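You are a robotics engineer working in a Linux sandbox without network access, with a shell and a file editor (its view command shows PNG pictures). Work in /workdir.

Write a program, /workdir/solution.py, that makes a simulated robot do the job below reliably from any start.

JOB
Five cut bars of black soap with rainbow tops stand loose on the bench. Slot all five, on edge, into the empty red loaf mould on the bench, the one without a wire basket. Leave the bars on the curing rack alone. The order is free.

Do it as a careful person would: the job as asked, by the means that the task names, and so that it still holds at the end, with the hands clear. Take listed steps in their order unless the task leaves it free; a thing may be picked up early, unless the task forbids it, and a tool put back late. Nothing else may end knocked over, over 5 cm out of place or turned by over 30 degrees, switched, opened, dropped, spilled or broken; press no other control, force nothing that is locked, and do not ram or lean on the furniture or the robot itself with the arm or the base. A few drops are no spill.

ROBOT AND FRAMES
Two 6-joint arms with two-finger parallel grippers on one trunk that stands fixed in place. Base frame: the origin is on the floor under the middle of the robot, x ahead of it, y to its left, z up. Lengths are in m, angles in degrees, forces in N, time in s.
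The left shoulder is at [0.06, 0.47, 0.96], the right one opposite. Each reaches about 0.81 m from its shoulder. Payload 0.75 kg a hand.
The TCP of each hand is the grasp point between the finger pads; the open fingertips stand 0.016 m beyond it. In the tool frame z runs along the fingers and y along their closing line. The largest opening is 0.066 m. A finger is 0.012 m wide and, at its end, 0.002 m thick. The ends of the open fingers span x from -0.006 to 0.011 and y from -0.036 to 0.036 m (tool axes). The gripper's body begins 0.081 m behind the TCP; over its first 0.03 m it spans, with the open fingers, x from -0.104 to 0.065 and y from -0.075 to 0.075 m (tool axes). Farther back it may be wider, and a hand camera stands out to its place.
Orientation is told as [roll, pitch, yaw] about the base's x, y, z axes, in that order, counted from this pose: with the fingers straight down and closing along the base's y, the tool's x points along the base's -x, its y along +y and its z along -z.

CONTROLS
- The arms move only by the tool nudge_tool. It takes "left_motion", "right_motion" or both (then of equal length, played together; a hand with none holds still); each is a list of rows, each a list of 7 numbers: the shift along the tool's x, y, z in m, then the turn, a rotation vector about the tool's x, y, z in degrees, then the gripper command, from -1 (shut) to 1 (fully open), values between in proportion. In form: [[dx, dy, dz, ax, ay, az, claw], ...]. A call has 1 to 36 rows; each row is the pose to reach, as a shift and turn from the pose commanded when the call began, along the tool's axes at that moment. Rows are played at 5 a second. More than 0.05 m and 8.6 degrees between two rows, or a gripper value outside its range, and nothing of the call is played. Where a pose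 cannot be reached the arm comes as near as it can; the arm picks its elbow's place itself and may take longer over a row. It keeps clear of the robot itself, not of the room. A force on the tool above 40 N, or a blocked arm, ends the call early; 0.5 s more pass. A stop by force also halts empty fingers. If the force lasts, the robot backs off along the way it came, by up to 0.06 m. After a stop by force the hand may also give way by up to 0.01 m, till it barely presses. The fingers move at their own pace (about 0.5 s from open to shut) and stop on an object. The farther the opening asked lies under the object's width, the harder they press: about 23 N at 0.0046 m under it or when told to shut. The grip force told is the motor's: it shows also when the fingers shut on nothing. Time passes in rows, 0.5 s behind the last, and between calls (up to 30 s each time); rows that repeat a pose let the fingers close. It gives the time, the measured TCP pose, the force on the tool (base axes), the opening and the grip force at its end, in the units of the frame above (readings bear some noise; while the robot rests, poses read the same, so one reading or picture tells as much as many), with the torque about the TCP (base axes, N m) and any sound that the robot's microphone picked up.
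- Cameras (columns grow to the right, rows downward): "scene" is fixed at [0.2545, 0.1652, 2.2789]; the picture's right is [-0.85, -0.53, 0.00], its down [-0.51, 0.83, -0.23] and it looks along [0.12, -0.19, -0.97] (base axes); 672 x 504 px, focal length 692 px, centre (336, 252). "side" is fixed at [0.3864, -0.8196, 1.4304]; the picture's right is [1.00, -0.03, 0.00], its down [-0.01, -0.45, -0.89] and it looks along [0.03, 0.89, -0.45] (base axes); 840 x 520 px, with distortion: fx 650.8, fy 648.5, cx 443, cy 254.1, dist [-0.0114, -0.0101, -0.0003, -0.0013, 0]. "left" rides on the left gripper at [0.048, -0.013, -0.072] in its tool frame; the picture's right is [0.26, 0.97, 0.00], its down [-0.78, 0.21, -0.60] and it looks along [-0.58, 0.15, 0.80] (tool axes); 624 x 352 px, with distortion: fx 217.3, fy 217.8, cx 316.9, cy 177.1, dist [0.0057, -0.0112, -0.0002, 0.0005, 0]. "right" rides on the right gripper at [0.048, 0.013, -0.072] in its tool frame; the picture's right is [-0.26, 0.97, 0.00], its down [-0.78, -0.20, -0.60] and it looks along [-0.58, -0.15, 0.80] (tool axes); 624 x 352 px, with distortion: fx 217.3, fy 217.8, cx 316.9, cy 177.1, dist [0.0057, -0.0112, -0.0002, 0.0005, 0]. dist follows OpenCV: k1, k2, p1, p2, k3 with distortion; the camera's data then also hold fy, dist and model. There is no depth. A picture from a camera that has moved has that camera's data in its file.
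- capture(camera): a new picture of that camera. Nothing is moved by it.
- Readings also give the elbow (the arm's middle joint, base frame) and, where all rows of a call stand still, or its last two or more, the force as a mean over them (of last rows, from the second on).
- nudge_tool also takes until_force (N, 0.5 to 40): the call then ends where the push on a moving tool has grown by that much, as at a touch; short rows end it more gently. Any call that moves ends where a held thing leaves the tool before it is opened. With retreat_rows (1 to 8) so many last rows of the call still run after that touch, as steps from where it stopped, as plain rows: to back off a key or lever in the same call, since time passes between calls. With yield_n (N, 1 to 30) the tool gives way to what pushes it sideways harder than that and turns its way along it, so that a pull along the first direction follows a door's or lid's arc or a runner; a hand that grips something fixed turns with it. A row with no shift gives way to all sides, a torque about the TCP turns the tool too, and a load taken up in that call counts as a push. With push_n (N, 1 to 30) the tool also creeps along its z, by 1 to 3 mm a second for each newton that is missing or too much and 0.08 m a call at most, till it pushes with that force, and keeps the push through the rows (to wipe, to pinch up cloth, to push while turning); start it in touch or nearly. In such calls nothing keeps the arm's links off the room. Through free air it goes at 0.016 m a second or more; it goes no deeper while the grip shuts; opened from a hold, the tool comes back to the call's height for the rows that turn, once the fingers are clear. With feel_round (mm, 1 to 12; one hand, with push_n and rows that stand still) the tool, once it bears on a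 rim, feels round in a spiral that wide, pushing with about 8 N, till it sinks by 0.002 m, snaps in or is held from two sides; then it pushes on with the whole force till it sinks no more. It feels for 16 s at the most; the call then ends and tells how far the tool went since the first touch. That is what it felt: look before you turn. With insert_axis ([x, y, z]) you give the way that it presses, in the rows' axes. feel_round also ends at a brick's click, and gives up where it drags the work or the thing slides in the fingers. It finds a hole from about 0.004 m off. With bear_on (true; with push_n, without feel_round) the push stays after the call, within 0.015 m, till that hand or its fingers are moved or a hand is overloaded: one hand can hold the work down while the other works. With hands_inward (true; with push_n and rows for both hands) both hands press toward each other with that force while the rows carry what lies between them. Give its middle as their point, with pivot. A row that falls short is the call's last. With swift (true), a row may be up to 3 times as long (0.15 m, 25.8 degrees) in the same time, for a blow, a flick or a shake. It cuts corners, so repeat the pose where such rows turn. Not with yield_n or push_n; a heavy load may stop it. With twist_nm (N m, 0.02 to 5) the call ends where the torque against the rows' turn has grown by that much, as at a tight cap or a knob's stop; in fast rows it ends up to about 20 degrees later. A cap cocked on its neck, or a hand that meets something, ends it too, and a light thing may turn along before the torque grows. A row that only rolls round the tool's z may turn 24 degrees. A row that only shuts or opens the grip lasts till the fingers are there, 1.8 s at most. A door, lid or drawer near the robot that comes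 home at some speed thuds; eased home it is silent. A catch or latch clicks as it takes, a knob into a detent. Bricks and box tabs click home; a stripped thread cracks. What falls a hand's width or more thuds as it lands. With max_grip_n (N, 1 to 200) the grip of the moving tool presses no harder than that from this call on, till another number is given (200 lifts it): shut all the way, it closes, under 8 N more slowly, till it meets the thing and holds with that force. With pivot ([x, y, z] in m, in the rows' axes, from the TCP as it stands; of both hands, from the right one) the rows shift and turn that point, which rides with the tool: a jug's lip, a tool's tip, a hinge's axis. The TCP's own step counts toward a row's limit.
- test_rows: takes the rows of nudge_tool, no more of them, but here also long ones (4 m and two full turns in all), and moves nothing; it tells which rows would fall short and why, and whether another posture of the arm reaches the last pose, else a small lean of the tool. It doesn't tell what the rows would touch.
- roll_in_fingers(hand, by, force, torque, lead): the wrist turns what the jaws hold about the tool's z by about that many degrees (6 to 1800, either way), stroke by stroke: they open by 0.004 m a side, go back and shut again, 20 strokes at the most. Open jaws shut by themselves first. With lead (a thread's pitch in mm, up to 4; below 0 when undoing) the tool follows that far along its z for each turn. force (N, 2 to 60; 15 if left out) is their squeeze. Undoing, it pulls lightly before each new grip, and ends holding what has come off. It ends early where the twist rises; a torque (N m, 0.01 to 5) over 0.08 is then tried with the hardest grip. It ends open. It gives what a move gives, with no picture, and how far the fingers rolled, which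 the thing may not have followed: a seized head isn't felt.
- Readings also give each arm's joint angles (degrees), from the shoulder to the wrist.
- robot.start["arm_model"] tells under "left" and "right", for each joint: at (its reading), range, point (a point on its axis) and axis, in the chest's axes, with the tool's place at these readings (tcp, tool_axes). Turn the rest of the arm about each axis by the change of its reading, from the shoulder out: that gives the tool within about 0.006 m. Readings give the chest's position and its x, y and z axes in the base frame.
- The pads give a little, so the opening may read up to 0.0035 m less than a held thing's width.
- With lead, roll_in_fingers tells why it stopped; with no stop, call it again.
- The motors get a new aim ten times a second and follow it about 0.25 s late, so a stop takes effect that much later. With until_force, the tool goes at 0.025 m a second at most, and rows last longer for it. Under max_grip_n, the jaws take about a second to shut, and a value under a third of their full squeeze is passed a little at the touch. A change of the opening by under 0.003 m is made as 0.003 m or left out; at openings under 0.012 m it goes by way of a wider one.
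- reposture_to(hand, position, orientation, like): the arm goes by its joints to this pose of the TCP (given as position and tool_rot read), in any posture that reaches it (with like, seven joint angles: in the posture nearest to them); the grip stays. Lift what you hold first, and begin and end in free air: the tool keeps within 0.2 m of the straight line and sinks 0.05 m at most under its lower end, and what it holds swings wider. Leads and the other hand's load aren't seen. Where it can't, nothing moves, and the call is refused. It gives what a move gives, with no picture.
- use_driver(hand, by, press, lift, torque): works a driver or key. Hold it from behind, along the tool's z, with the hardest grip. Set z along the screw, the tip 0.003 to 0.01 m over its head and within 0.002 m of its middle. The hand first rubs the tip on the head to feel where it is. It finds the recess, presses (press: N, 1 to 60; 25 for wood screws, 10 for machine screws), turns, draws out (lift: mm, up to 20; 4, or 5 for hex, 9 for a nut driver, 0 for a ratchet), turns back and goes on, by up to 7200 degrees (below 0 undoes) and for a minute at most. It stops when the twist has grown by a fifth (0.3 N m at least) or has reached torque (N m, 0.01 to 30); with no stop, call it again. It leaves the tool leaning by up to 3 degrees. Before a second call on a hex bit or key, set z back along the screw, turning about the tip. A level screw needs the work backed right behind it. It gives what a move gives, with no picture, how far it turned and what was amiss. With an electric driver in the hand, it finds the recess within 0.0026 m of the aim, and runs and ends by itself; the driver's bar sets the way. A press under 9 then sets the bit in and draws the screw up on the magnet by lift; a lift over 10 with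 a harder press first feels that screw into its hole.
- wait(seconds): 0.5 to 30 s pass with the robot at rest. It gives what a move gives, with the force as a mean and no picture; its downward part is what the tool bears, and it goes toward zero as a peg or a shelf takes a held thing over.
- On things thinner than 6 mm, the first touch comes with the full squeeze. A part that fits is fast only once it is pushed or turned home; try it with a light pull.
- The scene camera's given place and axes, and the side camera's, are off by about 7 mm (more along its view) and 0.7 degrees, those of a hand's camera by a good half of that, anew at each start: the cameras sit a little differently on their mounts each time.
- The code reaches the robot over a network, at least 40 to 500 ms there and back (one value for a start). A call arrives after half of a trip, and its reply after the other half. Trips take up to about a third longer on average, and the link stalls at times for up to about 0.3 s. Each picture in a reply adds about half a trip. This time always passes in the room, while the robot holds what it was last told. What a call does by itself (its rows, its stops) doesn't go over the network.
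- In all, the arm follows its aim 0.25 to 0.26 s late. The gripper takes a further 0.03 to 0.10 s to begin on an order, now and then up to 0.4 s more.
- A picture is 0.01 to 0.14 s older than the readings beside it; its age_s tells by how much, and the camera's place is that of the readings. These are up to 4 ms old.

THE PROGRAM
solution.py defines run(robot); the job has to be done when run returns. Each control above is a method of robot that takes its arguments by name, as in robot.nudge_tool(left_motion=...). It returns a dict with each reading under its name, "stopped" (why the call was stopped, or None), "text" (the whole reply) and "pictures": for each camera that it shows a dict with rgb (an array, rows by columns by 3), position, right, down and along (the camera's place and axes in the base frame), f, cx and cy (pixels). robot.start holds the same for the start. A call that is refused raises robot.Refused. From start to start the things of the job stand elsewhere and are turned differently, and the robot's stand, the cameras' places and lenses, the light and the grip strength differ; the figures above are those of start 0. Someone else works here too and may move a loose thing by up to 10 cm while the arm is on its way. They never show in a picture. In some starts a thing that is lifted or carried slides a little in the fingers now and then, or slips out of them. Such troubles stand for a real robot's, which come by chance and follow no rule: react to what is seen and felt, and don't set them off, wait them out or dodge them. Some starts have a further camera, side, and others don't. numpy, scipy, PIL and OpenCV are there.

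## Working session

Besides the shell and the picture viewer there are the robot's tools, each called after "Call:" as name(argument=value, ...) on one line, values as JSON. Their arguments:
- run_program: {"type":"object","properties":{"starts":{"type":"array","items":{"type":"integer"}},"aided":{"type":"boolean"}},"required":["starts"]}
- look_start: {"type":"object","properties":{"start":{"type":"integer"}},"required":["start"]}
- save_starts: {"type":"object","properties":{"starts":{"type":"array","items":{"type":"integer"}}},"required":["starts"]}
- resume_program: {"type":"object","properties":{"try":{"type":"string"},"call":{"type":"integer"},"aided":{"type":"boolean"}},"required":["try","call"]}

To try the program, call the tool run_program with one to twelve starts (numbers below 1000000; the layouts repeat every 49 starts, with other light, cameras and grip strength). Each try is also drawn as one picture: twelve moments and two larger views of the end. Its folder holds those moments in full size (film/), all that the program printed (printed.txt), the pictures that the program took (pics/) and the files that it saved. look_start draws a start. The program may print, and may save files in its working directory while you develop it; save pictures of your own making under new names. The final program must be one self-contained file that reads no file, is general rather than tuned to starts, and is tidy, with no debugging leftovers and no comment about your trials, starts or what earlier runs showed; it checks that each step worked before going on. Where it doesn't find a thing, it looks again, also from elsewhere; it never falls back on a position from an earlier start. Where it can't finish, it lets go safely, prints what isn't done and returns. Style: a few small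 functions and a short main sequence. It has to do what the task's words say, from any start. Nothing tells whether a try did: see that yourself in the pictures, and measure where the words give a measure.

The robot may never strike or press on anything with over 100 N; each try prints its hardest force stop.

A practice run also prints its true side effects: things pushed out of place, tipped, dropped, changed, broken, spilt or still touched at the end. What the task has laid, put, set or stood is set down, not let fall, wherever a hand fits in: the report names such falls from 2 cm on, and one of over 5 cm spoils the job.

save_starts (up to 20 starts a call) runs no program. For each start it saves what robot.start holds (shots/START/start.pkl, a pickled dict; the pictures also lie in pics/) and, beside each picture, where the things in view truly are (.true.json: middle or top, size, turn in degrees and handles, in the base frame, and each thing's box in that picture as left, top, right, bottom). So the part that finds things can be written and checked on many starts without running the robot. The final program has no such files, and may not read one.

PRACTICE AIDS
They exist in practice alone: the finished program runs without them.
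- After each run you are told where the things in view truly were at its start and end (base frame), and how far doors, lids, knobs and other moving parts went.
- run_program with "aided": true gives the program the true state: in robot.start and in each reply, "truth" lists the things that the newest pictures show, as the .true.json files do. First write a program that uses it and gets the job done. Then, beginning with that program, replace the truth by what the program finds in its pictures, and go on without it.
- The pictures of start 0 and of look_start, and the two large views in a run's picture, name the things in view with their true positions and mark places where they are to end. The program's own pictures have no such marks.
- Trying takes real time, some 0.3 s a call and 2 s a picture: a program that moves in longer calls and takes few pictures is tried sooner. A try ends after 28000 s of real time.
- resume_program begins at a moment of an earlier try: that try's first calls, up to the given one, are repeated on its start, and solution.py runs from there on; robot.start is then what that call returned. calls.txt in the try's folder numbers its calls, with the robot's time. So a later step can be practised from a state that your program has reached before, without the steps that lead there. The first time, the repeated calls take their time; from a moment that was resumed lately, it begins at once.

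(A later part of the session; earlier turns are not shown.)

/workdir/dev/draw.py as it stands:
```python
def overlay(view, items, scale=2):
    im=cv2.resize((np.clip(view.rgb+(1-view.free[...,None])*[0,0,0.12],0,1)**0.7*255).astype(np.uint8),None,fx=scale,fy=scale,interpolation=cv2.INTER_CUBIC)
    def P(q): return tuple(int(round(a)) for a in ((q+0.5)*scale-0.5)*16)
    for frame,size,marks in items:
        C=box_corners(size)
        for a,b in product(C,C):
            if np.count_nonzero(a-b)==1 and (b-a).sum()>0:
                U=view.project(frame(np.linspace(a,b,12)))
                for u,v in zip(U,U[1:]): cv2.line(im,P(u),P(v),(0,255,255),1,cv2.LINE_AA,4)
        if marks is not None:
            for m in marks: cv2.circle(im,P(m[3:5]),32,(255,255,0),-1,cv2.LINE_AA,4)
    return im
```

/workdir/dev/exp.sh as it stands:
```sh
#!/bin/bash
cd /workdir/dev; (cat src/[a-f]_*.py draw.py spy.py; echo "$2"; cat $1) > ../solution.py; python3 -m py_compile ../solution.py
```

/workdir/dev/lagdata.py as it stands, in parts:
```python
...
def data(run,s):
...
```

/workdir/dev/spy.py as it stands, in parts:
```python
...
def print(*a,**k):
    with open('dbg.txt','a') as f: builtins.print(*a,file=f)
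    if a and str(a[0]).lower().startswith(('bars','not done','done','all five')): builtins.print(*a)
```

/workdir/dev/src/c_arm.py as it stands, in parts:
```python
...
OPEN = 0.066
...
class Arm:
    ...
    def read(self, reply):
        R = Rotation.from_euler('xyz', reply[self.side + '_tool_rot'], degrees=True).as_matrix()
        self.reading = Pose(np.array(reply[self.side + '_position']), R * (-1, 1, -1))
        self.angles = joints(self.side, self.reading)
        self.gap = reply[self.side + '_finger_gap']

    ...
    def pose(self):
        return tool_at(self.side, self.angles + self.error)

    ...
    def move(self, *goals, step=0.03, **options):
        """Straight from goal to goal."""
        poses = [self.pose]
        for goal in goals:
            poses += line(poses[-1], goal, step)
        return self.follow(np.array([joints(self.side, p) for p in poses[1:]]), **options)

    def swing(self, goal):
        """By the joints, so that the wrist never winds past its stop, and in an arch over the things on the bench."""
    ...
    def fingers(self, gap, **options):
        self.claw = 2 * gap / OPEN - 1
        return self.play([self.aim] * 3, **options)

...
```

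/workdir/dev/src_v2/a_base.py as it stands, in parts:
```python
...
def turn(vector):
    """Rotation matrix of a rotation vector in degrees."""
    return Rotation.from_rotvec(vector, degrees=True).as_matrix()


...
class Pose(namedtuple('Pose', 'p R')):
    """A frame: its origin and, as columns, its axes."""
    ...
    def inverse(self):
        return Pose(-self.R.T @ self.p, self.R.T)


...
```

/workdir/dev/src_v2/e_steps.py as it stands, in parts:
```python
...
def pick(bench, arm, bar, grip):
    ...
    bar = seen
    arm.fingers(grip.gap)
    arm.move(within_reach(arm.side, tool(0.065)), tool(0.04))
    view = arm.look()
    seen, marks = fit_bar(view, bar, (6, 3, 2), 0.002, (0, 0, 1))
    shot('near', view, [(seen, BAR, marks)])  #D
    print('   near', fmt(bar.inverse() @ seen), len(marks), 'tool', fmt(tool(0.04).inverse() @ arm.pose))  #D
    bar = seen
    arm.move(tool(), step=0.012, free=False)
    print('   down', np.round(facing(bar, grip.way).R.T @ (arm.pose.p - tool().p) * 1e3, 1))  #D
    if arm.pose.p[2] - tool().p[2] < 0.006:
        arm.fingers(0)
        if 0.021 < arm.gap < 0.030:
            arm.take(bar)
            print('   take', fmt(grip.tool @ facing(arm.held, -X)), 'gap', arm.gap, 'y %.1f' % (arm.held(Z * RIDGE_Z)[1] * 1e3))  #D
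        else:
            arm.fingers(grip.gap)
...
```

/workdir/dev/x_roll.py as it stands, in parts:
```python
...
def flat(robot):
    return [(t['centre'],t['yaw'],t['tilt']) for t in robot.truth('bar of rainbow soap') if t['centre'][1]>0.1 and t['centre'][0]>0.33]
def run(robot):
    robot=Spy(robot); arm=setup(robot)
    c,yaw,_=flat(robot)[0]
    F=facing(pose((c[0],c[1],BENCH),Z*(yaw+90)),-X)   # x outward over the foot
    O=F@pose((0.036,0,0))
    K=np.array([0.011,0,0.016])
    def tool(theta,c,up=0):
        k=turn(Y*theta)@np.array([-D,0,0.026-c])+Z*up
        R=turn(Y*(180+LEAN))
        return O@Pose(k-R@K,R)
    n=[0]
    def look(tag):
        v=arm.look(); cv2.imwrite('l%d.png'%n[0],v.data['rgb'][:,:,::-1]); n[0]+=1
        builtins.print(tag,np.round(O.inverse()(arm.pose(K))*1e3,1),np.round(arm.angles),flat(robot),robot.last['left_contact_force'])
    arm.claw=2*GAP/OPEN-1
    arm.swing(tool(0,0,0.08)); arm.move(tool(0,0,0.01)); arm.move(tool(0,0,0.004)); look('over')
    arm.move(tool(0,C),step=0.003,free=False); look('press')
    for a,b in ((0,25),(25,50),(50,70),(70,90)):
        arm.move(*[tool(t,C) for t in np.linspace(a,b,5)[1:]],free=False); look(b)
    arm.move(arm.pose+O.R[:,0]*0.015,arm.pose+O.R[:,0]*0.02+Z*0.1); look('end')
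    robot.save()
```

```bash
cd /workdir/dev; sed -i 's/free=False/learn=0/g' x_roll.py src/e_steps.py; ./exp.sh x_roll.py "D=0.007;C=0.005;LEAN=12;GAP=0.045"
```

```text
(no output)
```

Call:
resume_program(try="019_start3", call=19, aided=true)

```text
start 3: the program ran to its end; ended at 49 s after 18 calls; force stops 0; side effects: none; picture: runs/024_start3/film.png
truly, at the start (base frame, m): bar of rainbow soap middle [0.289, 0.259, 0.936], turned 170.0 degrees; spare mould top [0.352, 0.002, 0.906], turned 165.0 degrees; bar of rainbow soap middle [0.28, -0.293, 0.936], turned 117.0 degrees; bar of rainbow soap middle [0.392, 0.218, 0.936], turned -116.0 degrees; bar of rainbow soap middle [0.375, -0.299, 0.936], turned -118.0 degrees; bar of rainbow soap middle [0.481, -0.242, 0.936], turned -133.0 degrees; empty loaf mould middle [0.352, 0.002, 0.947], turned 165.0 degrees; pink spatula spoon middle [0.562, 0.258, 0.904], turned -47.0 degrees
truly, at the end (base frame, m): bar of rainbow soap middle [0.289, 0.259, 0.936], turned 170.0 degrees; spare mould top [0.352, 0.002, 0.906], turned 165.0 degrees; bar of rainbow soap middle [0.28, -0.293, 0.936], turned 117.0 degrees; bar of rainbow soap middle [0.438, 0.194, 0.913], turned -117.0 degrees; bar of rainbow soap middle [0.375, -0.299, 0.936], turned -118.0 degrees; bar of rainbow soap middle [0.481, -0.242, 0.936], turned -133.0 degrees; empty loaf mould middle [0.352, 0.002, 0.947], turned 165.0 degrees; pink spatula spoon middle [0.562, 0.258, 0.904], turned -47.0 degrees; kitchen scale tare button middle [0.574, 0.37, 0.919], slid to -0.0 (shut 0.0, open 0.002); lid middle [0.3, -1.005, 1.106], turned -110.0 degrees; soap trimming middle [0.373, -0.824, 0.906], turned -18.0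 degrees; washing-up liquid middle [0.3, -1.005, 1.006], turned -110.0 degrees; soap trimming middle [0.402, -0.781, 0.904], turned -65.0 degrees; soap trimming middle [0.368, -0.913, 0.905], turned 76.0 degrees; soap trimming middle [0.401, -0.867, 0.904], turned 29.0 degrees; kitchen scale middle [0.66, 0.425, 0.909], turned -90.0 degrees
truly, parts that move: kitchen scale tare button slides from 0 (shut) to 2 (open) mm: -0 at the start, -0 to -0 on the way, -0 at the end
over [-7.3 -1.2 29.7] [-39.  20.  91.   2.  57. 168.] [([0.438, 0.195, 0.913], -117.0, 90)] [3.2, -0.4, 5.2]
press [-9.5 -0.8 24.8] [-39.  20.  92.   3.  56. 168.] [([0.439, 0.194, 0.913], -117.0, 90)] [6.1, -3.9, 14.6]
25 [ 2.5  1.1 23.6] [-40.  18.  94.   3.  55. 167.] [([0.438, 0.194, 0.913], -117.0, 90)] [11.7, -10.6, 0.2]
50 [11.3  0.5 19.9] [-40.  17.  97.   3.  54. 167.] [([0.438, 0.194, 0.913], -117.0, 90)] [12.2, -8.1, 0.5]
70 [17.2  0.6 13.8] [-40.  16.  99.   3.  52. 167.] [([0.438, 0.194, 0.913], -117.0, 90)] [11.7, -9.3, -0.4]
90 [20.3  0.5  9.5] [-40.  16. 100.   3.  51. 167.] [([0.438, 0.194, 0.913], -117.0, 90)] [10.8, -8.3, 1.1]
end [ 40.2   1.3 112.5] [-41.   7.  91.   3.  69. 167.] [([0.438, 0.194, 0.913], -117.0, 90)] [1.0, -0.5, -8.8]
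```

```bash
cd /workdir/dev; sed -i 's/((0,25),(25,50),(50,70),(70,90))/((0,12),(12,25),(25,40),(40,55),(55,70),(70,90))/' x_roll.py; python3 - <<'E'
s=open('x_roll.py').read()
s=s.replace("k=turn(Y*theta)@np.array([-D,0,0.026-c])+Z*up","k=turn(Y*theta)@np.array([-D,0,0.026])+Z*(up-c)")
open('x_roll.py','w').write(s)
E
./exp.sh x_roll.py "D=0.009;C=0.010;LEAN=0;GAP=0.045"
```

```text
(no output)
```

Call:
resume_program(try="019_start3", call=19, aided=true)

```text
start 3: the program ran to its end; ended at 54 s after 22 calls; force stops 0; side effects: none; picture: runs/025_start3/film.png
truly, at the start (base frame, m): bar of rainbow soap middle [0.289, 0.259, 0.936], turned 170.0 degrees; spare mould top [0.352, 0.002, 0.906], turned 165.0 degrees; bar of rainbow soap middle [0.28, -0.293, 0.936], turned 117.0 degrees; bar of rainbow soap middle [0.392, 0.218, 0.936], turned -116.0 degrees; bar of rainbow soap middle [0.375, -0.299, 0.936], turned -118.0 degrees; bar of rainbow soap middle [0.481, -0.242, 0.936], turned -133.0 degrees; empty loaf mould middle [0.352, 0.002, 0.947], turned 165.0 degrees; pink spatula spoon middle [0.562, 0.258, 0.904], turned -47.0 degrees
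truly, at the end (base frame, m): bar of rainbow soap middle [0.289, 0.259, 0.936], turned 170.0 degrees; spare mould top [0.352, 0.002, 0.906], turned 165.0 degrees; bar of rainbow soap middle [0.28, -0.293, 0.936], turned 117.0 degrees; bar of rainbow soap middle [0.408, 0.211, 0.913], turned -115.0 degrees; bar of rainbow soap middle [0.375, -0.299, 0.936], turned -118.0 degrees; bar of rainbow soap middle [0.481, -0.242, 0.936], turned -133.0 degrees; empty loaf mould middle [0.352, 0.002, 0.947], turned 165.0 degrees; pink spatula spoon middle [0.562, 0.258, 0.904], turned -47.0 degrees; kitchen scale tare button middle [0.574, 0.37, 0.919], slid to -0.0 (shut 0.0, open 0.002); lid middle [0.3, -1.005, 1.106], turned -110.0 degrees; soap trimming middle [0.373, -0.824, 0.906], turned -18.0 degrees; washing-up liquid middle [0.3, -1.005, 1.006], turned -110.0 degrees; soap trimming middle [0.402, -0.781, 0.904], turned -65.0 degrees; soap trimming middle [0.368, -0.913, 0.905], turned 76.0 degrees; soap trimming middle [0.401, -0.867, 0.904], turned 29.0 degrees; kitchen scale middle [0.66, 0.425, 0.909], turned -90.0 degrees
truly, parts that move: kitchen scale tare button slides from 0 (shut) to 2 (open) mm: -0 at the start, -0 to -0 on the way, -0 at the end
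over [-8.9 -0.6 29.8] [-38.  27.  79.  -0.  74. 171.] [([0.438, 0.195, 0.913], -117.0, 90)] [2.7, -1.3, 6.6]
press [-10.5  -0.7  23.4] [-38.  27.  80.  -0.  72. 170.] [([0.438, 0.194, 0.913], -117.0, 90)] [5.7, -4.5, 19.5]
12 [-5.2 -0.7 23.5] [-38.  26.  82.  -0.  71. 171.] [([0.435, 0.197, 0.913], -116.0, 90)] [13.1, -9.6, 3.6]
25 [ 0.1 -0.5 23.6] [-38.  25.  83.   0.  70. 170.] [([0.43, 0.2, 0.913], -115.0, 90)] [13.1, -9.3, 3.7]
40 [ 7.4 -0.  23.8] [-38.  24.  85.   0.  69. 170.] [([0.424, 0.203, 0.913], -115.0, 90)] [13.6, -8.4, 5.4]
55 [12.  -0.1 23.7] [-38.  23.  87.   0.  68. 170.] [([0.42, 0.205, 0.914], -115.0, 89)] [12.7, -9.8, 8.6]
70 [14.8  0.  23.9] [-38.  22.  88.  -0.  67. 170.] [([0.418, 0.206, 0.915], -115.0, 87)] [12.3, -7.6, 13.9]
90 [13.6 -0.4 23.7] [-39.  21.  89.   0.  65. 170.] [([0.418, 0.206, 0.913], -115.0, 90)] [13.3, -9.5, 36.7]
end [ 34.8  -0.7 124.9] [-39.  13.  80.   0.  82. 170.] [([0.408, 0.211, 0.913], -115.0, 90)] [0.8, 0.6, -8.2]
```

```bash
cd /workdir/dev; python3 - <<'E'
s=open('x_roll.py').read()
a=s.index("    for a,b in ((0,12)"); b=s.index("    arm.move(arm.pose+O.R")
s=s[:a]+'''    R=turn(Y*(180+LEAN))
    for u,w in PATH:
        arm.move(O@Pose(np.array([u,0,w])/1000-R@K,R),step=0.003,learn=0); look((u,w))
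'''+s[b:]
open('x_roll.py','w').write(s)
E
./exp.sh x_roll.py "D=0.003;C=0.009;LEAN=0;GAP=0.045;PATH=((1,17),(5,17),(9,16),(12,15),(14,12),(15,8),(15,5))"
```

```text
(no output)
```

Call:
resume_program(try="019_start3", call=19, aided=true)

```text
start 3: the program ran to its end; ended at 53 s after 24 calls; force stops 0; side effects: none; picture: runs/026_start3/film.png
truly, at the start (base frame, m): bar of rainbow soap middle [0.289, 0.259, 0.936], turned 170.0 degrees; spare mould top [0.352, 0.002, 0.906], turned 165.0 degrees; bar of rainbow soap middle [0.28, -0.293, 0.936], turned 117.0 degrees; bar of rainbow soap middle [0.392, 0.218, 0.936], turned -116.0 degrees; bar of rainbow soap middle [0.375, -0.299, 0.936], turned -118.0 degrees; bar of rainbow soap middle [0.481, -0.242, 0.936], turned -133.0 degrees; empty loaf mould middle [0.352, 0.002, 0.947], turned 165.0 degrees; pink spatula spoon middle [0.562, 0.258, 0.904], turned -47.0 degrees
truly, at the end (base frame, m): bar of rainbow soap middle [0.289, 0.259, 0.936], turned 170.0 degrees; spare mould top [0.352, 0.002, 0.906], turned 165.0 degrees; bar of rainbow soap middle [0.28, -0.293, 0.936], turned 117.0 degrees; bar of rainbow soap middle [0.438, 0.195, 0.913], turned -117.0 degrees; bar of rainbow soap middle [0.375, -0.299, 0.936], turned -118.0 degrees; bar of rainbow soap middle [0.481, -0.242, 0.936], turned -133.0 degrees; empty loaf mould middle [0.352, 0.002, 0.947], turned 165.0 degrees; pink spatula spoon middle [0.562, 0.258, 0.904], turned -47.0 degrees; kitchen scale tare button middle [0.574, 0.37, 0.919], slid to -0.0 (shut 0.0, open 0.002); lid middle [0.3, -1.005, 1.106], turned -110.0 degrees; soap trimming middle [0.373, -0.824, 0.906], turned -18.0 degrees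; washing-up liquid middle [0.3, -1.005, 1.006], turned -110.0 degrees; soap trimming middle [0.402, -0.781, 0.904], turned -65.0 degrees; soap trimming middle [0.368, -0.913, 0.905], turned 76.0 degrees; soap trimming middle [0.401, -0.867, 0.904], turned 29.0 degrees; kitchen scale middle [0.66, 0.425, 0.909], turned -90.0 degrees
truly, parts that move: kitchen scale tare button slides from 0 (shut) to 2 (open) mm: -0 at the start, -0 to -0 on the way, -0 at the end
over [-2.9 -0.6 29.7] [-38.  26.  80.  -0.  73. 170.] [([0.438, 0.195, 0.913], -117.0, 90)] [1.5, -0.9, 6.1]
press [-2.8 -0.8 16.5] [-38.  27.  82.  -0.  71. 170.] [([0.438, 0.195, 0.913], -117.0, 90)] [1.3, -1.8, 7.3]
(1, 17) [ 0.6 -1.  18.9] [-38.  26.  83.  -0.  71. 171.] [([0.438, 0.195, 0.913], -117.0, 90)] [13.1, -9.4, 1.1]
(5, 17) [ 5.3 -0.5 18.6] [-38.  25.  84.  -0.  70. 171.] [([0.438, 0.195, 0.913], -117.0, 90)] [14.0, -10.4, 0.7]
(9, 16) [ 8.4 -0.4 17. ] [-38.  25.  85.  -0.  70. 171.] [([0.438, 0.195, 0.913], -117.0, 90)] [13.8, -10.1, 0.9]
(12, 15) [11.9  0.  15.8] [-38.  24.  86.  -0.  69. 171.] [([0.438, 0.195, 0.913], -117.0, 90)] [13.5, -10.1, 0.7]
(14, 12) [14.   0.1 14. ] [-38.  24.  87.  -0.  69. 171.] [([0.438, 0.195, 0.913], -117.0, 90)] [13.4, -10.9, 0.3]
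(15, 8) [15.1  0.8  8.1] [-38.  24.  87.  -0.  68. 170.] [([0.438, 0.195, 0.913], -117.0, 90)] [3.4, -0.8, 6.2]
(15, 5) [15.6  0.4  4.5] [-38.  25.  88.  -0.  67. 170.] [([0.438, 0.195, 0.913], -117.0, 90)] [3.7, -2.0, 5.6]
end [ 34.8   0.6 106.1] [-39.  16.  79.  -0.  84. 170.] [([0.438, 0.195, 0.913], -117.0, 90)] [-0.4, 0.2, -7.3]
```

```bash
cd /workdir/dev; python3 - <<'E'
s=open('x_roll.py').read()
head=s[:s.index("    K=np.array")]
open('x_head.py','w').write(head+'''    n=[0]
    def look(tag):
        v=arm.look(); cv2.imwrite('l%d.png'%n[0],v.data['rgb'][:,:,::-1]); n[0]+=1
        builtins.print(tag,np.round(O.inverse()(arm.pose.p)*1e3,1),np.round(arm.angles),arm.gap,[(np.round(O.inverse()(c)*1e3).tolist(),y,t) for c,y,t in flat(robot)])
''')
open('x_b.py','w').write('''    T=O@pose((0,0.044,0),Z*45)@pose((-0.018,0,0.022))@pose(rotation=Y*180)
    arm.claw=1.0
    arm.swing(T+Z*0.06); arm.move(T,step=0.01,learn=0); look('down')
    arm.fingers(0.0,max_grip_n=8); look('shut')
    arm.fingers(0.0); look('shut')
    arm.move(T+Z*0.015,step=0.004,learn=0); look('up')
    arm.move(T+Z*0.04,step=0.004,learn=0); look('up')
''')
E
cat x_head.py x_b.py > x_t.py; ./exp.sh x_t.py ""
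```

```text
(no output)
```

Call:
resume_program(try="019_start3", call=19, aided=true)

```text
start 3: the program ran to its end; ended at 47 s after 13 calls; force stops 0; side effects: none; picture: runs/027_start3/film.png
truly, at the start (base frame, m): bar of rainbow soap middle [0.289, 0.259, 0.936], turned 170.0 degrees; spare mould top [0.352, 0.002, 0.906], turned 165.0 degrees; bar of rainbow soap middle [0.28, -0.293, 0.936], turned 117.0 degrees; bar of rainbow soap middle [0.392, 0.218, 0.936], turned -116.0 degrees; bar of rainbow soap middle [0.375, -0.299, 0.936], turned -118.0 degrees; bar of rainbow soap middle [0.481, -0.242, 0.936], turned -133.0 degrees; empty loaf mould middle [0.352, 0.002, 0.947], turned 165.0 degrees; pink spatula spoon middle [0.562, 0.258, 0.904], turned -47.0 degrees
truly, at the end (base frame, m): bar of rainbow soap middle [0.289, 0.259, 0.936], turned 170.0 degrees; spare mould top [0.352, 0.002, 0.906], turned 165.0 degrees; bar of rainbow soap middle [0.28, -0.293, 0.936], turned 117.0 degrees; bar of rainbow soap middle [0.459, 0.202, 0.913], turned -115.0 degrees; bar of rainbow soap middle [0.375, -0.299, 0.936], turned -118.0 degrees; bar of rainbow soap middle [0.481, -0.242, 0.936], turned -133.0 degrees; empty loaf mould middle [0.352, 0.002, 0.947], turned 165.0 degrees; pink spatula spoon middle [0.562, 0.258, 0.904], turned -47.0 degrees; kitchen scale tare button middle [0.574, 0.37, 0.919], slid to -0.0 (shut 0.0, open 0.002); lid middle [0.3, -1.005, 1.106], turned -110.0 degrees; soap trimming middle [0.373, -0.824, 0.906], turned -18.0 degrees; washing-up liquid middle [0.3, -1.005, 1.006], turned -110.0 degrees; soap trimming middle [0.402, -0.781, 0.904], turned -65.0 degrees; soap trimming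 middle [0.368, -0.913, 0.905], turned 76.0 degrees; soap trimming middle [0.401, -0.867, 0.904], turned 29.0 degrees; wire basket middle [0.714, 0.002, 0.957], turned -79.0 degrees
truly, parts that move: kitchen scale tare button slides from 0 (shut) to 2 (open) mm: -0 at the start, -0 to -0 on the way, -0 at the end
down [-12.4  31.2  21.6] [-41.  33.  76.  -0.  72. 122.] 0.0659 [([-36.0, 0.0, 13.0], -117.0, 90)]
shut [-11.2  31.2  18.2] [-41.  33.  76.  -0.  71. 122.] 0.0 [([-52.0, -16.0, 13.0], -115.0, 90)]
shut [-11.2  31.2  18.1] [-41.  33.  76.  -0.  71. 122.] 0.0 [([-52.0, -16.0, 13.0], -115.0, 90)]
up [-12.4  31.6  39.2] [-41.  31.  74.  -0.  74. 122.] 0.0 [([-52.0, -16.0, 13.0], -115.0, 90)]
up [-12.5  31.3  62.9] [-41.  30.  71.  -0.  78. 122.] 0.0 [([-52.0, -16.0, 13.0], -115.0, 90)]
```

```bash
cd /workdir/dev; cat > x_b.py <<'E'
    # O: x outward over the foot, z up
    def tool(theta,c,up=0,gap=0.062):
        R=turn(Y*(theta-BETA))@turn(Z*YAW)@turn(Y*180)
        sg=np.sign(R[0,1])
        B=turn(Y*theta)@np.array([-D,0,0.026])+Z*(up-c)
        return O@Pose(B-R@np.array([0.003,sg*gap/2,0.016]),R)
    arm.claw=1.0
    arm.swing(tool(0,0,0.06,0.066)); arm.move(tool(0,0,0.02,0.066)); arm.move(tool(0,C,0,0.066),step=0.004,learn=0); look('press')
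    arm.fingers(SHUT,max_grip_n=GRIP); look('shut')
    for a in range(0,80,10):
        arm.move(*[tool(t,C) for t in (a+2.5,a+5,a+7.5,a+10)],learn=0); look(a+10)
        if flat(robot)[0][2]>100-a: break
    arm.fingers(OPEN); arm.move(arm.pose@pose(Z*-0.04),step=0.01); look('end')
E
cat x_head.py x_b.py > x_t.py; ./exp.sh x_t.py "BETA=14;YAW=90;D=0.008;C=0.006;SHUT=0.055;GRIP=6"
```

```text
(no output)
```

Call:
resume_program(try="019_start3", call=19, aided=true)

```text
start 3: the program ran to its end; ended at 47 s after 16 calls; force stops 0; side effects: none; picture: runs/028_start3/film.png
truly, at the start (base frame, m): bar of rainbow soap middle [0.289, 0.259, 0.936], turned 170.0 degrees; spare mould top [0.352, 0.002, 0.906], turned 165.0 degrees; bar of rainbow soap middle [0.28, -0.293, 0.936], turned 117.0 degrees; bar of rainbow soap middle [0.392, 0.218, 0.936], turned -116.0 degrees; bar of rainbow soap middle [0.375, -0.299, 0.936], turned -118.0 degrees; bar of rainbow soap middle [0.481, -0.242, 0.936], turned -133.0 degrees; empty loaf mould middle [0.352, 0.002, 0.947], turned 165.0 degrees; pink spatula spoon middle [0.562, 0.258, 0.904], turned -47.0 degrees
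truly, at the end (base frame, m): bar of rainbow soap middle [0.289, 0.259, 0.936], turned 170.0 degrees; spare mould top [0.352, 0.002, 0.906], turned 165.0 degrees; bar of rainbow soap middle [0.28, -0.293, 0.936], turned 117.0 degrees; bar of rainbow soap middle [0.426, 0.202, 0.913], turned -118.0 degrees; bar of rainbow soap middle [0.375, -0.299, 0.936], turned -118.0 degrees; bar of rainbow soap middle [0.481, -0.242, 0.936], turned -133.0 degrees; pink spatula spoon middle [0.562, 0.258, 0.904], turned -47.0 degrees; empty loaf mould middle [0.352, 0.002, 0.947], turned 165.0 degrees; kitchen scale tare button middle [0.574, 0.37, 0.919], slid to -0.0 (shut 0.0, open 0.002); lid middle [0.3, -1.005, 1.106], turned -110.0 degrees; soap trimming middle [0.373, -0.824, 0.906], turned -18.0 degrees; washing-up liquid middle [0.3, -1.005, 1.006], turned -110.0 degrees; soap trimming middle [0.402, -0.781, 0.904], turned -65.0 degrees; soap trimming middle [0.368, -0.913, 0.905], turned 76.0 degrees; kitchen scale middle [0.66, 0.425, 0.909], turned -90.0 degrees; soap trimming middle [0.401, -0.867, 0.904], turned 29.0 degrees
truly, parts that move: kitchen scale tare button slides from 0 (shut) to 2 (open) mm: -0 at the start, -0 to -0 on the way, -0 at the end
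press [-47.    2.3  43. ] [-36.  46.  50.  -2.  96.  82.] 0.0655 [([-40.0, 0.0, 19.0], -117.0, 102)]
shut [-47.5   2.4  42.6] [-36.  46.  50.  -2.  96.  82.] 0.0559 [([-36.0, 0.0, 15.0], -117.0, 94)]
10 [-36.3   2.   39.7] [-37.  37.  65.  -1.  81.  81.] 0.0562 [([-29.0, 0.0, 13.0], -117.0, 90)]
20 [-27.9   2.4  42.5] [-38.  29.  77.   1.  68.  80.] 0.0562 [([-27.0, 0.0, 13.0], -118.0, 90)]
30 [-20.6   2.6  47.7] [-39.  22.  88.   4.  54.  78.] 0.0562 [([-27.0, 0.0, 13.0], -118.0, 90)]
end [-9.3  2.9 90.2] [-39.  17.  86.   3.  60.  78.] 0.0659 [([-22.0, -1.0, 13.0], -118.0, 90)]
```

```bash
cd /workdir; ls; ls dev dev/src; cat dev/build.sh dev/exp.sh; wc -l dev/src/*; cat dev/src/a_base.py
```

```text
__pycache__
dev
pics
runs
shots
solution.py
start0
dev:
build.sh
cal.pkl
col.py
dims.py
draw.py
e1.py
e2.py
e3.py
e4.py
e5.py
e6.py
e7.py
exp.sh
lagdata.py
lay.py
layouts.py
lib0.py
m.py
mont.py
reach.py
show.py
spy.py
src
src_v1
src_v2
t_cal.py
t_cal2.py
t_cal3.py
t_edge.py
t_fing.py
t_hand.py
t_lag.py
t_lag2.py
t_lag3.py
t_log.py
t_map.py
t_plan.py
t_refit.py
t_scene.py
t_take.py
t_wrist.py
vis0.py
x_b.py
x_head.py
x_lag.py
x_look.py
x_roll.py
x_settle.py
x_slip.py
x_t.py
x_topple.py

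dev/src:
a_base.py
b_vision.py
c_arm.py
d_plan.py
e_steps.py
#!/bin/bash
# usage: build.sh [final]
cd /workdir/dev
if [ "$1" = final ]; then cat src/[a-f]_*.py | grep -v '#D$' > ../solution.py
else cat src/[a-f]_*.py draw.py spy.py > ../solution.py; fi
python3 -m py_compile ../solution.py && python3 -m pyflakes ../solution.py 2>/dev/null; wc -l ../solution.py
#!/bin/bash
cd /workdir/dev; (cat src/[a-f]_*.py draw.py spy.py; echo "$2"; cat $1) > ../solution.py; python3 -m py_compile ../solution.py
   84 dev/src/a_base.py
  203 dev/src/b_vision.py
  198 dev/src/c_arm.py
  133 dev/src/d_plan.py
  213 dev/src/e_steps.py
  831 total
"""Slot five bars of soap, crosswise and on edge, into the empty loaf mould."""
from collections import namedtuple
from itertools import product

import cv2
import numpy as np
from scipy.ndimage import map_coordinates
from scipy.optimize import least_squares, linear_sum_assignment, minimize
from scipy.spatial.transform import Rotation

BENCH = 0.900
BAR = np.array([0.088, 0.026, 0.065])            # the black body; frames lie in the middle of the foot
BAR_BOX = np.array([0.088, 0.026, 0.073])        # with its ridges
RIDGE_X = (np.arange(6) - 2.5) * 0.0142
RIDGE_Z = 0.068
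RIDGE_HUES = (44, 7, -7, 249, 223, 132)
NOT_RED = (0, 3, 4, 5)                           # the ridges that stand out against the mould
MOULD = np.array([0.308, 0.104, 0.095])
HOLLOW = np.array([0.296, 0.089, 0.095])
FLOOR = 0.006
DEPTH = MOULD[2] - FLOOR
X, Y, Z = np.eye(3)


# ---------------------------------------------------------------- geometry

def unit(v):
    return v / np.linalg.norm(v)


def turn(vector):
    """Rotation matrix of a rotation vector in degrees."""
    return Rotation.from_rotvec(vector, degrees=True).as_matrix()


def turn_vector(R):
    return Rotation.from_matrix(R).as_rotvec(degrees=True)


class Pose(namedtuple('Pose', 'p R')):
    """A frame: its origin and, as columns, its axes."""

    def __matmul__(self, other):
        return Pose(self.p + self.R @ other.p, self.R @ other.R)

    def __call__(self, points):
        return self.p + np.asarray(points) @ self.R.T

    def __add__(self, shift):
        return Pose(self.p + shift, self.R)

    def inverse(self):
        return Pose(-self.R.T @ self.p, self.R.T)


def pose(p=(0, 0, 0), rotation=(0, 0, 0)):
    return Pose(np.array(p, float), turn(np.array(rotation, float)))


def box_corners(size):
    return np.array(list(product((-.5, .5), (-.5, .5), (0, 1)))) * size


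def facing(frame, direction):
    """The frame or its half turn, whichever has its x that way."""
    return frame if frame.R[:, 0] @ direction >= 0 else frame @ pose(rotation=Z * 180)


def heading(frame):
    return np.degrees(np.arctan2(frame.R[1, 0], frame.R[0, 0]))


def upright(frame, height):
    """The frame stood straight, about the point at that height."""
    return pose(frame(Z * height) - Z * height, Z * heading(frame))


def apart(a, b):
    return np.linalg.norm((a.p - b.p)[:2])


def align(a, b):
    """The least rotation that takes direction a to b."""
    return Rotation.align_vectors([b], [a])[0].as_matrix()
```

```bash
cd /workdir; cat dev/src/b_vision.py
```

```text
# ---------------------------------------------------------------- seeing

class View:
    """A white-balanced picture with its camera."""

    def __init__(self, picture):
        self.data = picture
        self.camera = Pose(np.array(picture['position']),
                           Rotation.from_matrix(np.array([picture[k] for k in ('right', 'down', 'along')]).T).as_matrix())
        rgb = picture['rgb'].astype(np.float32) / 255
        top, low = rgb.max(2), rgb.min(2)
        grey = rgb[(low > 0.65 * top) & (top > 0.15) & (top < 0.97)]
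        if len(grey) > 500:
            rgb = rgb / np.median(grey / grey.mean(1, keepdims=True), axis=0)
        self.rgb = rgb
        self.hue, self.saturation, self.value = cv2.split(cv2.cvtColor(rgb, cv2.COLOR_RGB2HSV))
        self.ridges = [self.colour(hue, spread, 0.07) for hue, spread in zip(RIDGE_HUES, (17, 12, 12, 18, 16, 35))]
        r, g, b = cv2.split(cv2.GaussianBlur(rgb, (0, 0), 0.8))
        self.red = np.clip((r - g - abs(b - g - 0.2 * (r - g))) / (r + g + 0.05) * 8 - 0.3, 0, 1)
        self.dark = -cv2.GaussianBlur(rgb.min(2), (0, 0), 0.7)
        self.free = np.ones_like(self.red)

    def colour(self, hue, spread, darkest):
        """How much each pixel shows this hue, from 0 to 1."""
        off = (self.hue - hue + 180) % 360 - 180
        return (np.exp(-(off / spread) ** 4) * np.clip((self.saturation - 0.2) / 0.15, 0, 1)
                * np.clip(2 * self.value / darkest - 1, 0, 1))

    def project(self, points):
        d = self.data
        seen = self.camera.inverse()(points)
        x, y = np.moveaxis(np.clip(seen[..., :2] / np.maximum(seen[..., 2:], 1e-3), -9, 9), -1, 0)
        k1, k2, p1, p2, k3 = d.get('dist', np.zeros(5))
        r = np.minimum(x * x + y * y, 3)
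        gain = 1 + r * (k1 + r * (k2 + r * k3))
        return np.stack([d['f'] * (x * gain + 2 * p1 * x * y + p2 * (r + 2 * x * x)) + d['cx'],
                         d.get('fy', d['f']) * (y * gain + 2 * p2 * x * y + p1 * (r + 2 * y * y)) + d['cy']], -1) - 0.5

    def hide(self, corners):
        """Rule out what lies behind a convex thing."""
        outline = cv2.convexHull(self.project(corners).astype(np.int32))
        cv2.fillConvexPoly(self.free, outline, 0)
        cv2.polylines(self.free, [outline], True, 0, 16)

    def shows(self, pixels, margin=2):
        return np.all((pixels > margin) & (pixels < np.array(self.value.shape[::-1]) - 1 - margin), axis=-1)


def sample(image, pixels):
    return map_coordinates(image, [pixels[..., 1], pixels[..., 0]], order=1)


def flat_grid(centre, half, height, step):
    """Points of a level plane round a centre; rows run along x."""
    xs, ys = (c + np.arange(-h, h + step / 2, step) for c, h in zip(centre, half))
    return np.stack(np.meshgrid(xs, ys, [height], indexing='ij'), -1)[:, :, 0]


def shifted(image, by):
    return cv2.warpAffine(image, np.float32([[1, 0, -by[1]], [0, 1, -by[0]]]), image.shape[::-1])


def find_rainbows(view, centre, half, step=0.002, least=0.83):
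    """Bars round a centre, best first, by their six ridges in the order of the rainbow."""
    grid = flat_grid(centre, half, BENCH + RIDGE_Z, step)
    pixels = view.project(grid)
    maps = [np.sqrt(cv2.GaussianBlur(sample(c, pixels), (0, 0), 0.0035 / step)) for c in view.ridges]
    yaws = np.arange(0, 360, 4)
    scores = np.array([sum(shifted(m, turn(Z * yaw)[:, 0] * x / step) for m, x in zip(maps, RIDGE_X)) / 6 for yaw in yaws])
    best, bars = scores.max(0), []
    while best.max() > least:
        i, j = np.unravel_index(best.argmax(), best.shape)
        bar = pose(grid[i, j] - Z * RIDGE_Z, Z * yaws[scores[:, i, j].argmax()])
        bars.append(fit_ridges(view, bar, (0.01, 0.01, 0), (0, 0, 20)))
        best[np.all(abs(bar.inverse()(grid)[..., :2]) < (0.06, 0.024), axis=-1)] = 0
    return bars


def is_cut(view, bar):
    """Whether the stripes end at the bar's faces, unlike those on a whole loaf."""
    return all(min(sample(view.ridges[k], view.project(bar(flat_grid((RIDGE_X[k], y), (0.01, 0.004), RIDGE_Z, 0.002)))).mean()
                   for k in (0, 4)) < 0.3 for y in (-0.028, 0.028))


def find_red_box(view, centre, half, yaws, step=0.004):
    """The place and turn at which the mould's outline covers the most red, and how well it does."""
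    grid = flat_grid(centre, np.add(half, 0.18), BENCH + MOULD[2], step)
    plain = np.clip(view.rgb.min(2) / 0.15 - 1, 0, 1) * (1 - view.red)
    evidence = sample((view.red - plain) * view.free, view.project(grid))
    patch = flat_grid((0, 0), (0.18, 0.18), 0, step)
    found = []
    for yaw in yaws:
        out = (abs(patch @ turn(Z * yaw))[..., :2] - MOULD[:2] / 2).max(-1)
        kernel = np.clip(-out / step, -1, 1) * np.where(out < -0.02, 0.3, out < 0.02)
        scores = cv2.matchTemplate(evidence, np.float32(kernel / abs(kernel).sum()), cv2.TM_CCORR)
        place = np.unravel_index(scores.argmax(), scores.shape)
        found.append((scores.max(), yaw, grid[tuple(np.add(place, len(patch) // 2))]))
    score, yaw, top = max(found, key=lambda f: f[0])
    return pose(top - Z * MOULD[2], Z * yaw), score


def box_edges(size, eye):
    """The edges that outline a box seen from a point: start, end, outward direction."""
    edges = []
    corners = box_corners(size)
    middle = corners.mean(0)
    for a, b in product(corners, corners):
        if np.count_nonzero(a - b) == 1 and (b - a).sum() > 0:
            out = np.sign(a - middle) * (a == b)
            if sorted((out * (eye - a))[out != 0] > 0) == [False, True]:
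                edges.append((a, b, out))
    return edges


def edge_marks(view, frame, edges, feature, inside, reach, spacing):
    """Where a feature drops most steeply across each edge, within a reach in pixels.

    Marks are rows of model point (3), pixel (2) and the direction in the picture that counts (2)."""
    marks = [np.zeros((0, 7))]
    steps = np.arange(-reach - 1, reach + 1.1, 0.25)
    for a, b, out in edges:
        points = np.linspace(a, b, int(np.linalg.norm(b - a) / spacing) + 3)[1:-1]
        pixels = view.project(frame(points))
        normal = (view.project(frame(points + (b - a) * 0.01)) - pixels) @ [[0, 1], [-1, 0]]
        normal *= np.sign((normal * (view.project(frame(points + out * 0.001)) - pixels)).sum(1, keepdims=True))
        normal /= np.linalg.norm(normal, axis=1, keepdims=True) + 1e-9
        line = pixels[:, None] + normal[:, None] * steps[:, None]
        drop = (sample(feature, line - normal[:, None]) - sample(feature, line + normal[:, None]))
        drop *= sample(inside, line - 2 * normal[:, None]) * sample(view.free, line) * view.shows(line, 3)
        peak = drop.argmax(1)
        good = (drop.max(1) > 0.035) & (abs(steps[peak]) <= reach) & (sample(view.free, pixels) > 0.9)
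        marks.append(np.column_stack([points, pixels + normal * steps[peak, None], normal])[good])
    return np.vstack(marks)


def ridge_marks(view, bar):
    """Marks at the middles of a bar's ridges."""
    marks = [np.zeros((0, 7))]
    for k in NOT_RED:
        grid = flat_grid((RIDGE_X[k], 0), (0.012, 0.02), RIDGE_Z, 0.0005)
        weight = sample(view.ridges[k], view.project(bar(grid))) ** 2
        if weight.mean() > 0.04:
            middle = view.project(bar(np.tensordot(weight, grid) / weight.sum()))
            marks += [[RIDGE_X[k], 0, RIDGE_Z, *middle, *direction] for direction in np.eye(2)]
    return np.vstack(marks)


def fit(view, guess, marks_at, reaches, shift, tilt):
    """Move a frame onto its marks. It may be off by about shift (m) and tilt (degrees)."""
    def moved(x):
        return Pose(guess.p + x[:3] * shift, turn(x[3:] * tilt) @ guess.R)

    def misses(x):
        return ((view.project(moved(x)(marks[:, :3])) - marks[:, 3:5]) * marks[:, 5:]).sum(1)

    x = np.zeros(6)
    for reach in reaches:
        marks = marks_at(moved(x), reach)
        for scale in np.array([1, 0.5, 0.3, 0.3]) * reach:
            miss = misses(x)
            J = np.array([misses(x + d) - miss for d in np.eye(6) * 1e-3]).T / 1e-3
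            weight = (3 / reach) / (1 + (miss / scale) ** 2) ** 2
            x -= np.linalg.solve(J.T * weight @ J + np.eye(6), J.T * weight @ miss + x)
    return moved(x), marks[abs(misses(x)) < max(1.5, reaches[-1] / 2)]


def fit_ridges(view, guess, shift, tilt):
    return fit(view, guess, lambda bar, _: ridge_marks(view, bar), (3, 3, 3), shift, tilt)[0]


def fit_mould(view, guess, reaches, shift, tilt):
    feature = cv2.GaussianBlur(view.rgb[..., 0] - view.rgb[..., 1], (0, 0), 0.7)
    coarse = cv2.GaussianBlur(view.red, (0, 0), 1.5)

    def marks_at(mould, reach):
        edges = box_edges(MOULD, mould.inverse()(view.camera.p))
        return edge_marks(view, mould, edges, coarse if reach > 3 else feature, view.red, reach, 0.005)

    return fit(view, guess, marks_at, reaches, shift, tilt)


def fit_bar(view, guess, reaches, shift, tilt):
    inside = np.clip(2 + view.dark / 0.25, 0, 1)

    def marks_at(bar, reach):
        edges = [(a, b, out) for a, b, out in box_edges(BAR, bar.inverse()(view.camera.p)) if out[2] <= 0 or out[0]]
        return np.vstack([ridge_marks(view, bar), edge_marks(view, bar, edges, view.dark, inside, reach, 0.004)])

    return fit(view, guess, marks_at, reaches, shift, tilt)


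def imprint(view, bar):
    """The shapes of a bar's ridges, each in a patch of its own."""
    patch = flat_grid((0, 0), (0.010, 0.018), RIDGE_Z, 0.001)
    return np.array([sample(view.ridges[k], view.project(bar(patch + X * RIDGE_X[k]))) for k in NOT_RED])


def is_bare(view, place):
    """Whether only the pale bench shows where a bar would stand."""
    pixels = view.project(place(flat_grid((0, 0), (0.055, 0.025), 0, 0.003)))
    return np.mean((sample(view.saturation, pixels) > 0.3) | (sample(view.value, pixels) < 0.1)) < 0.03
```

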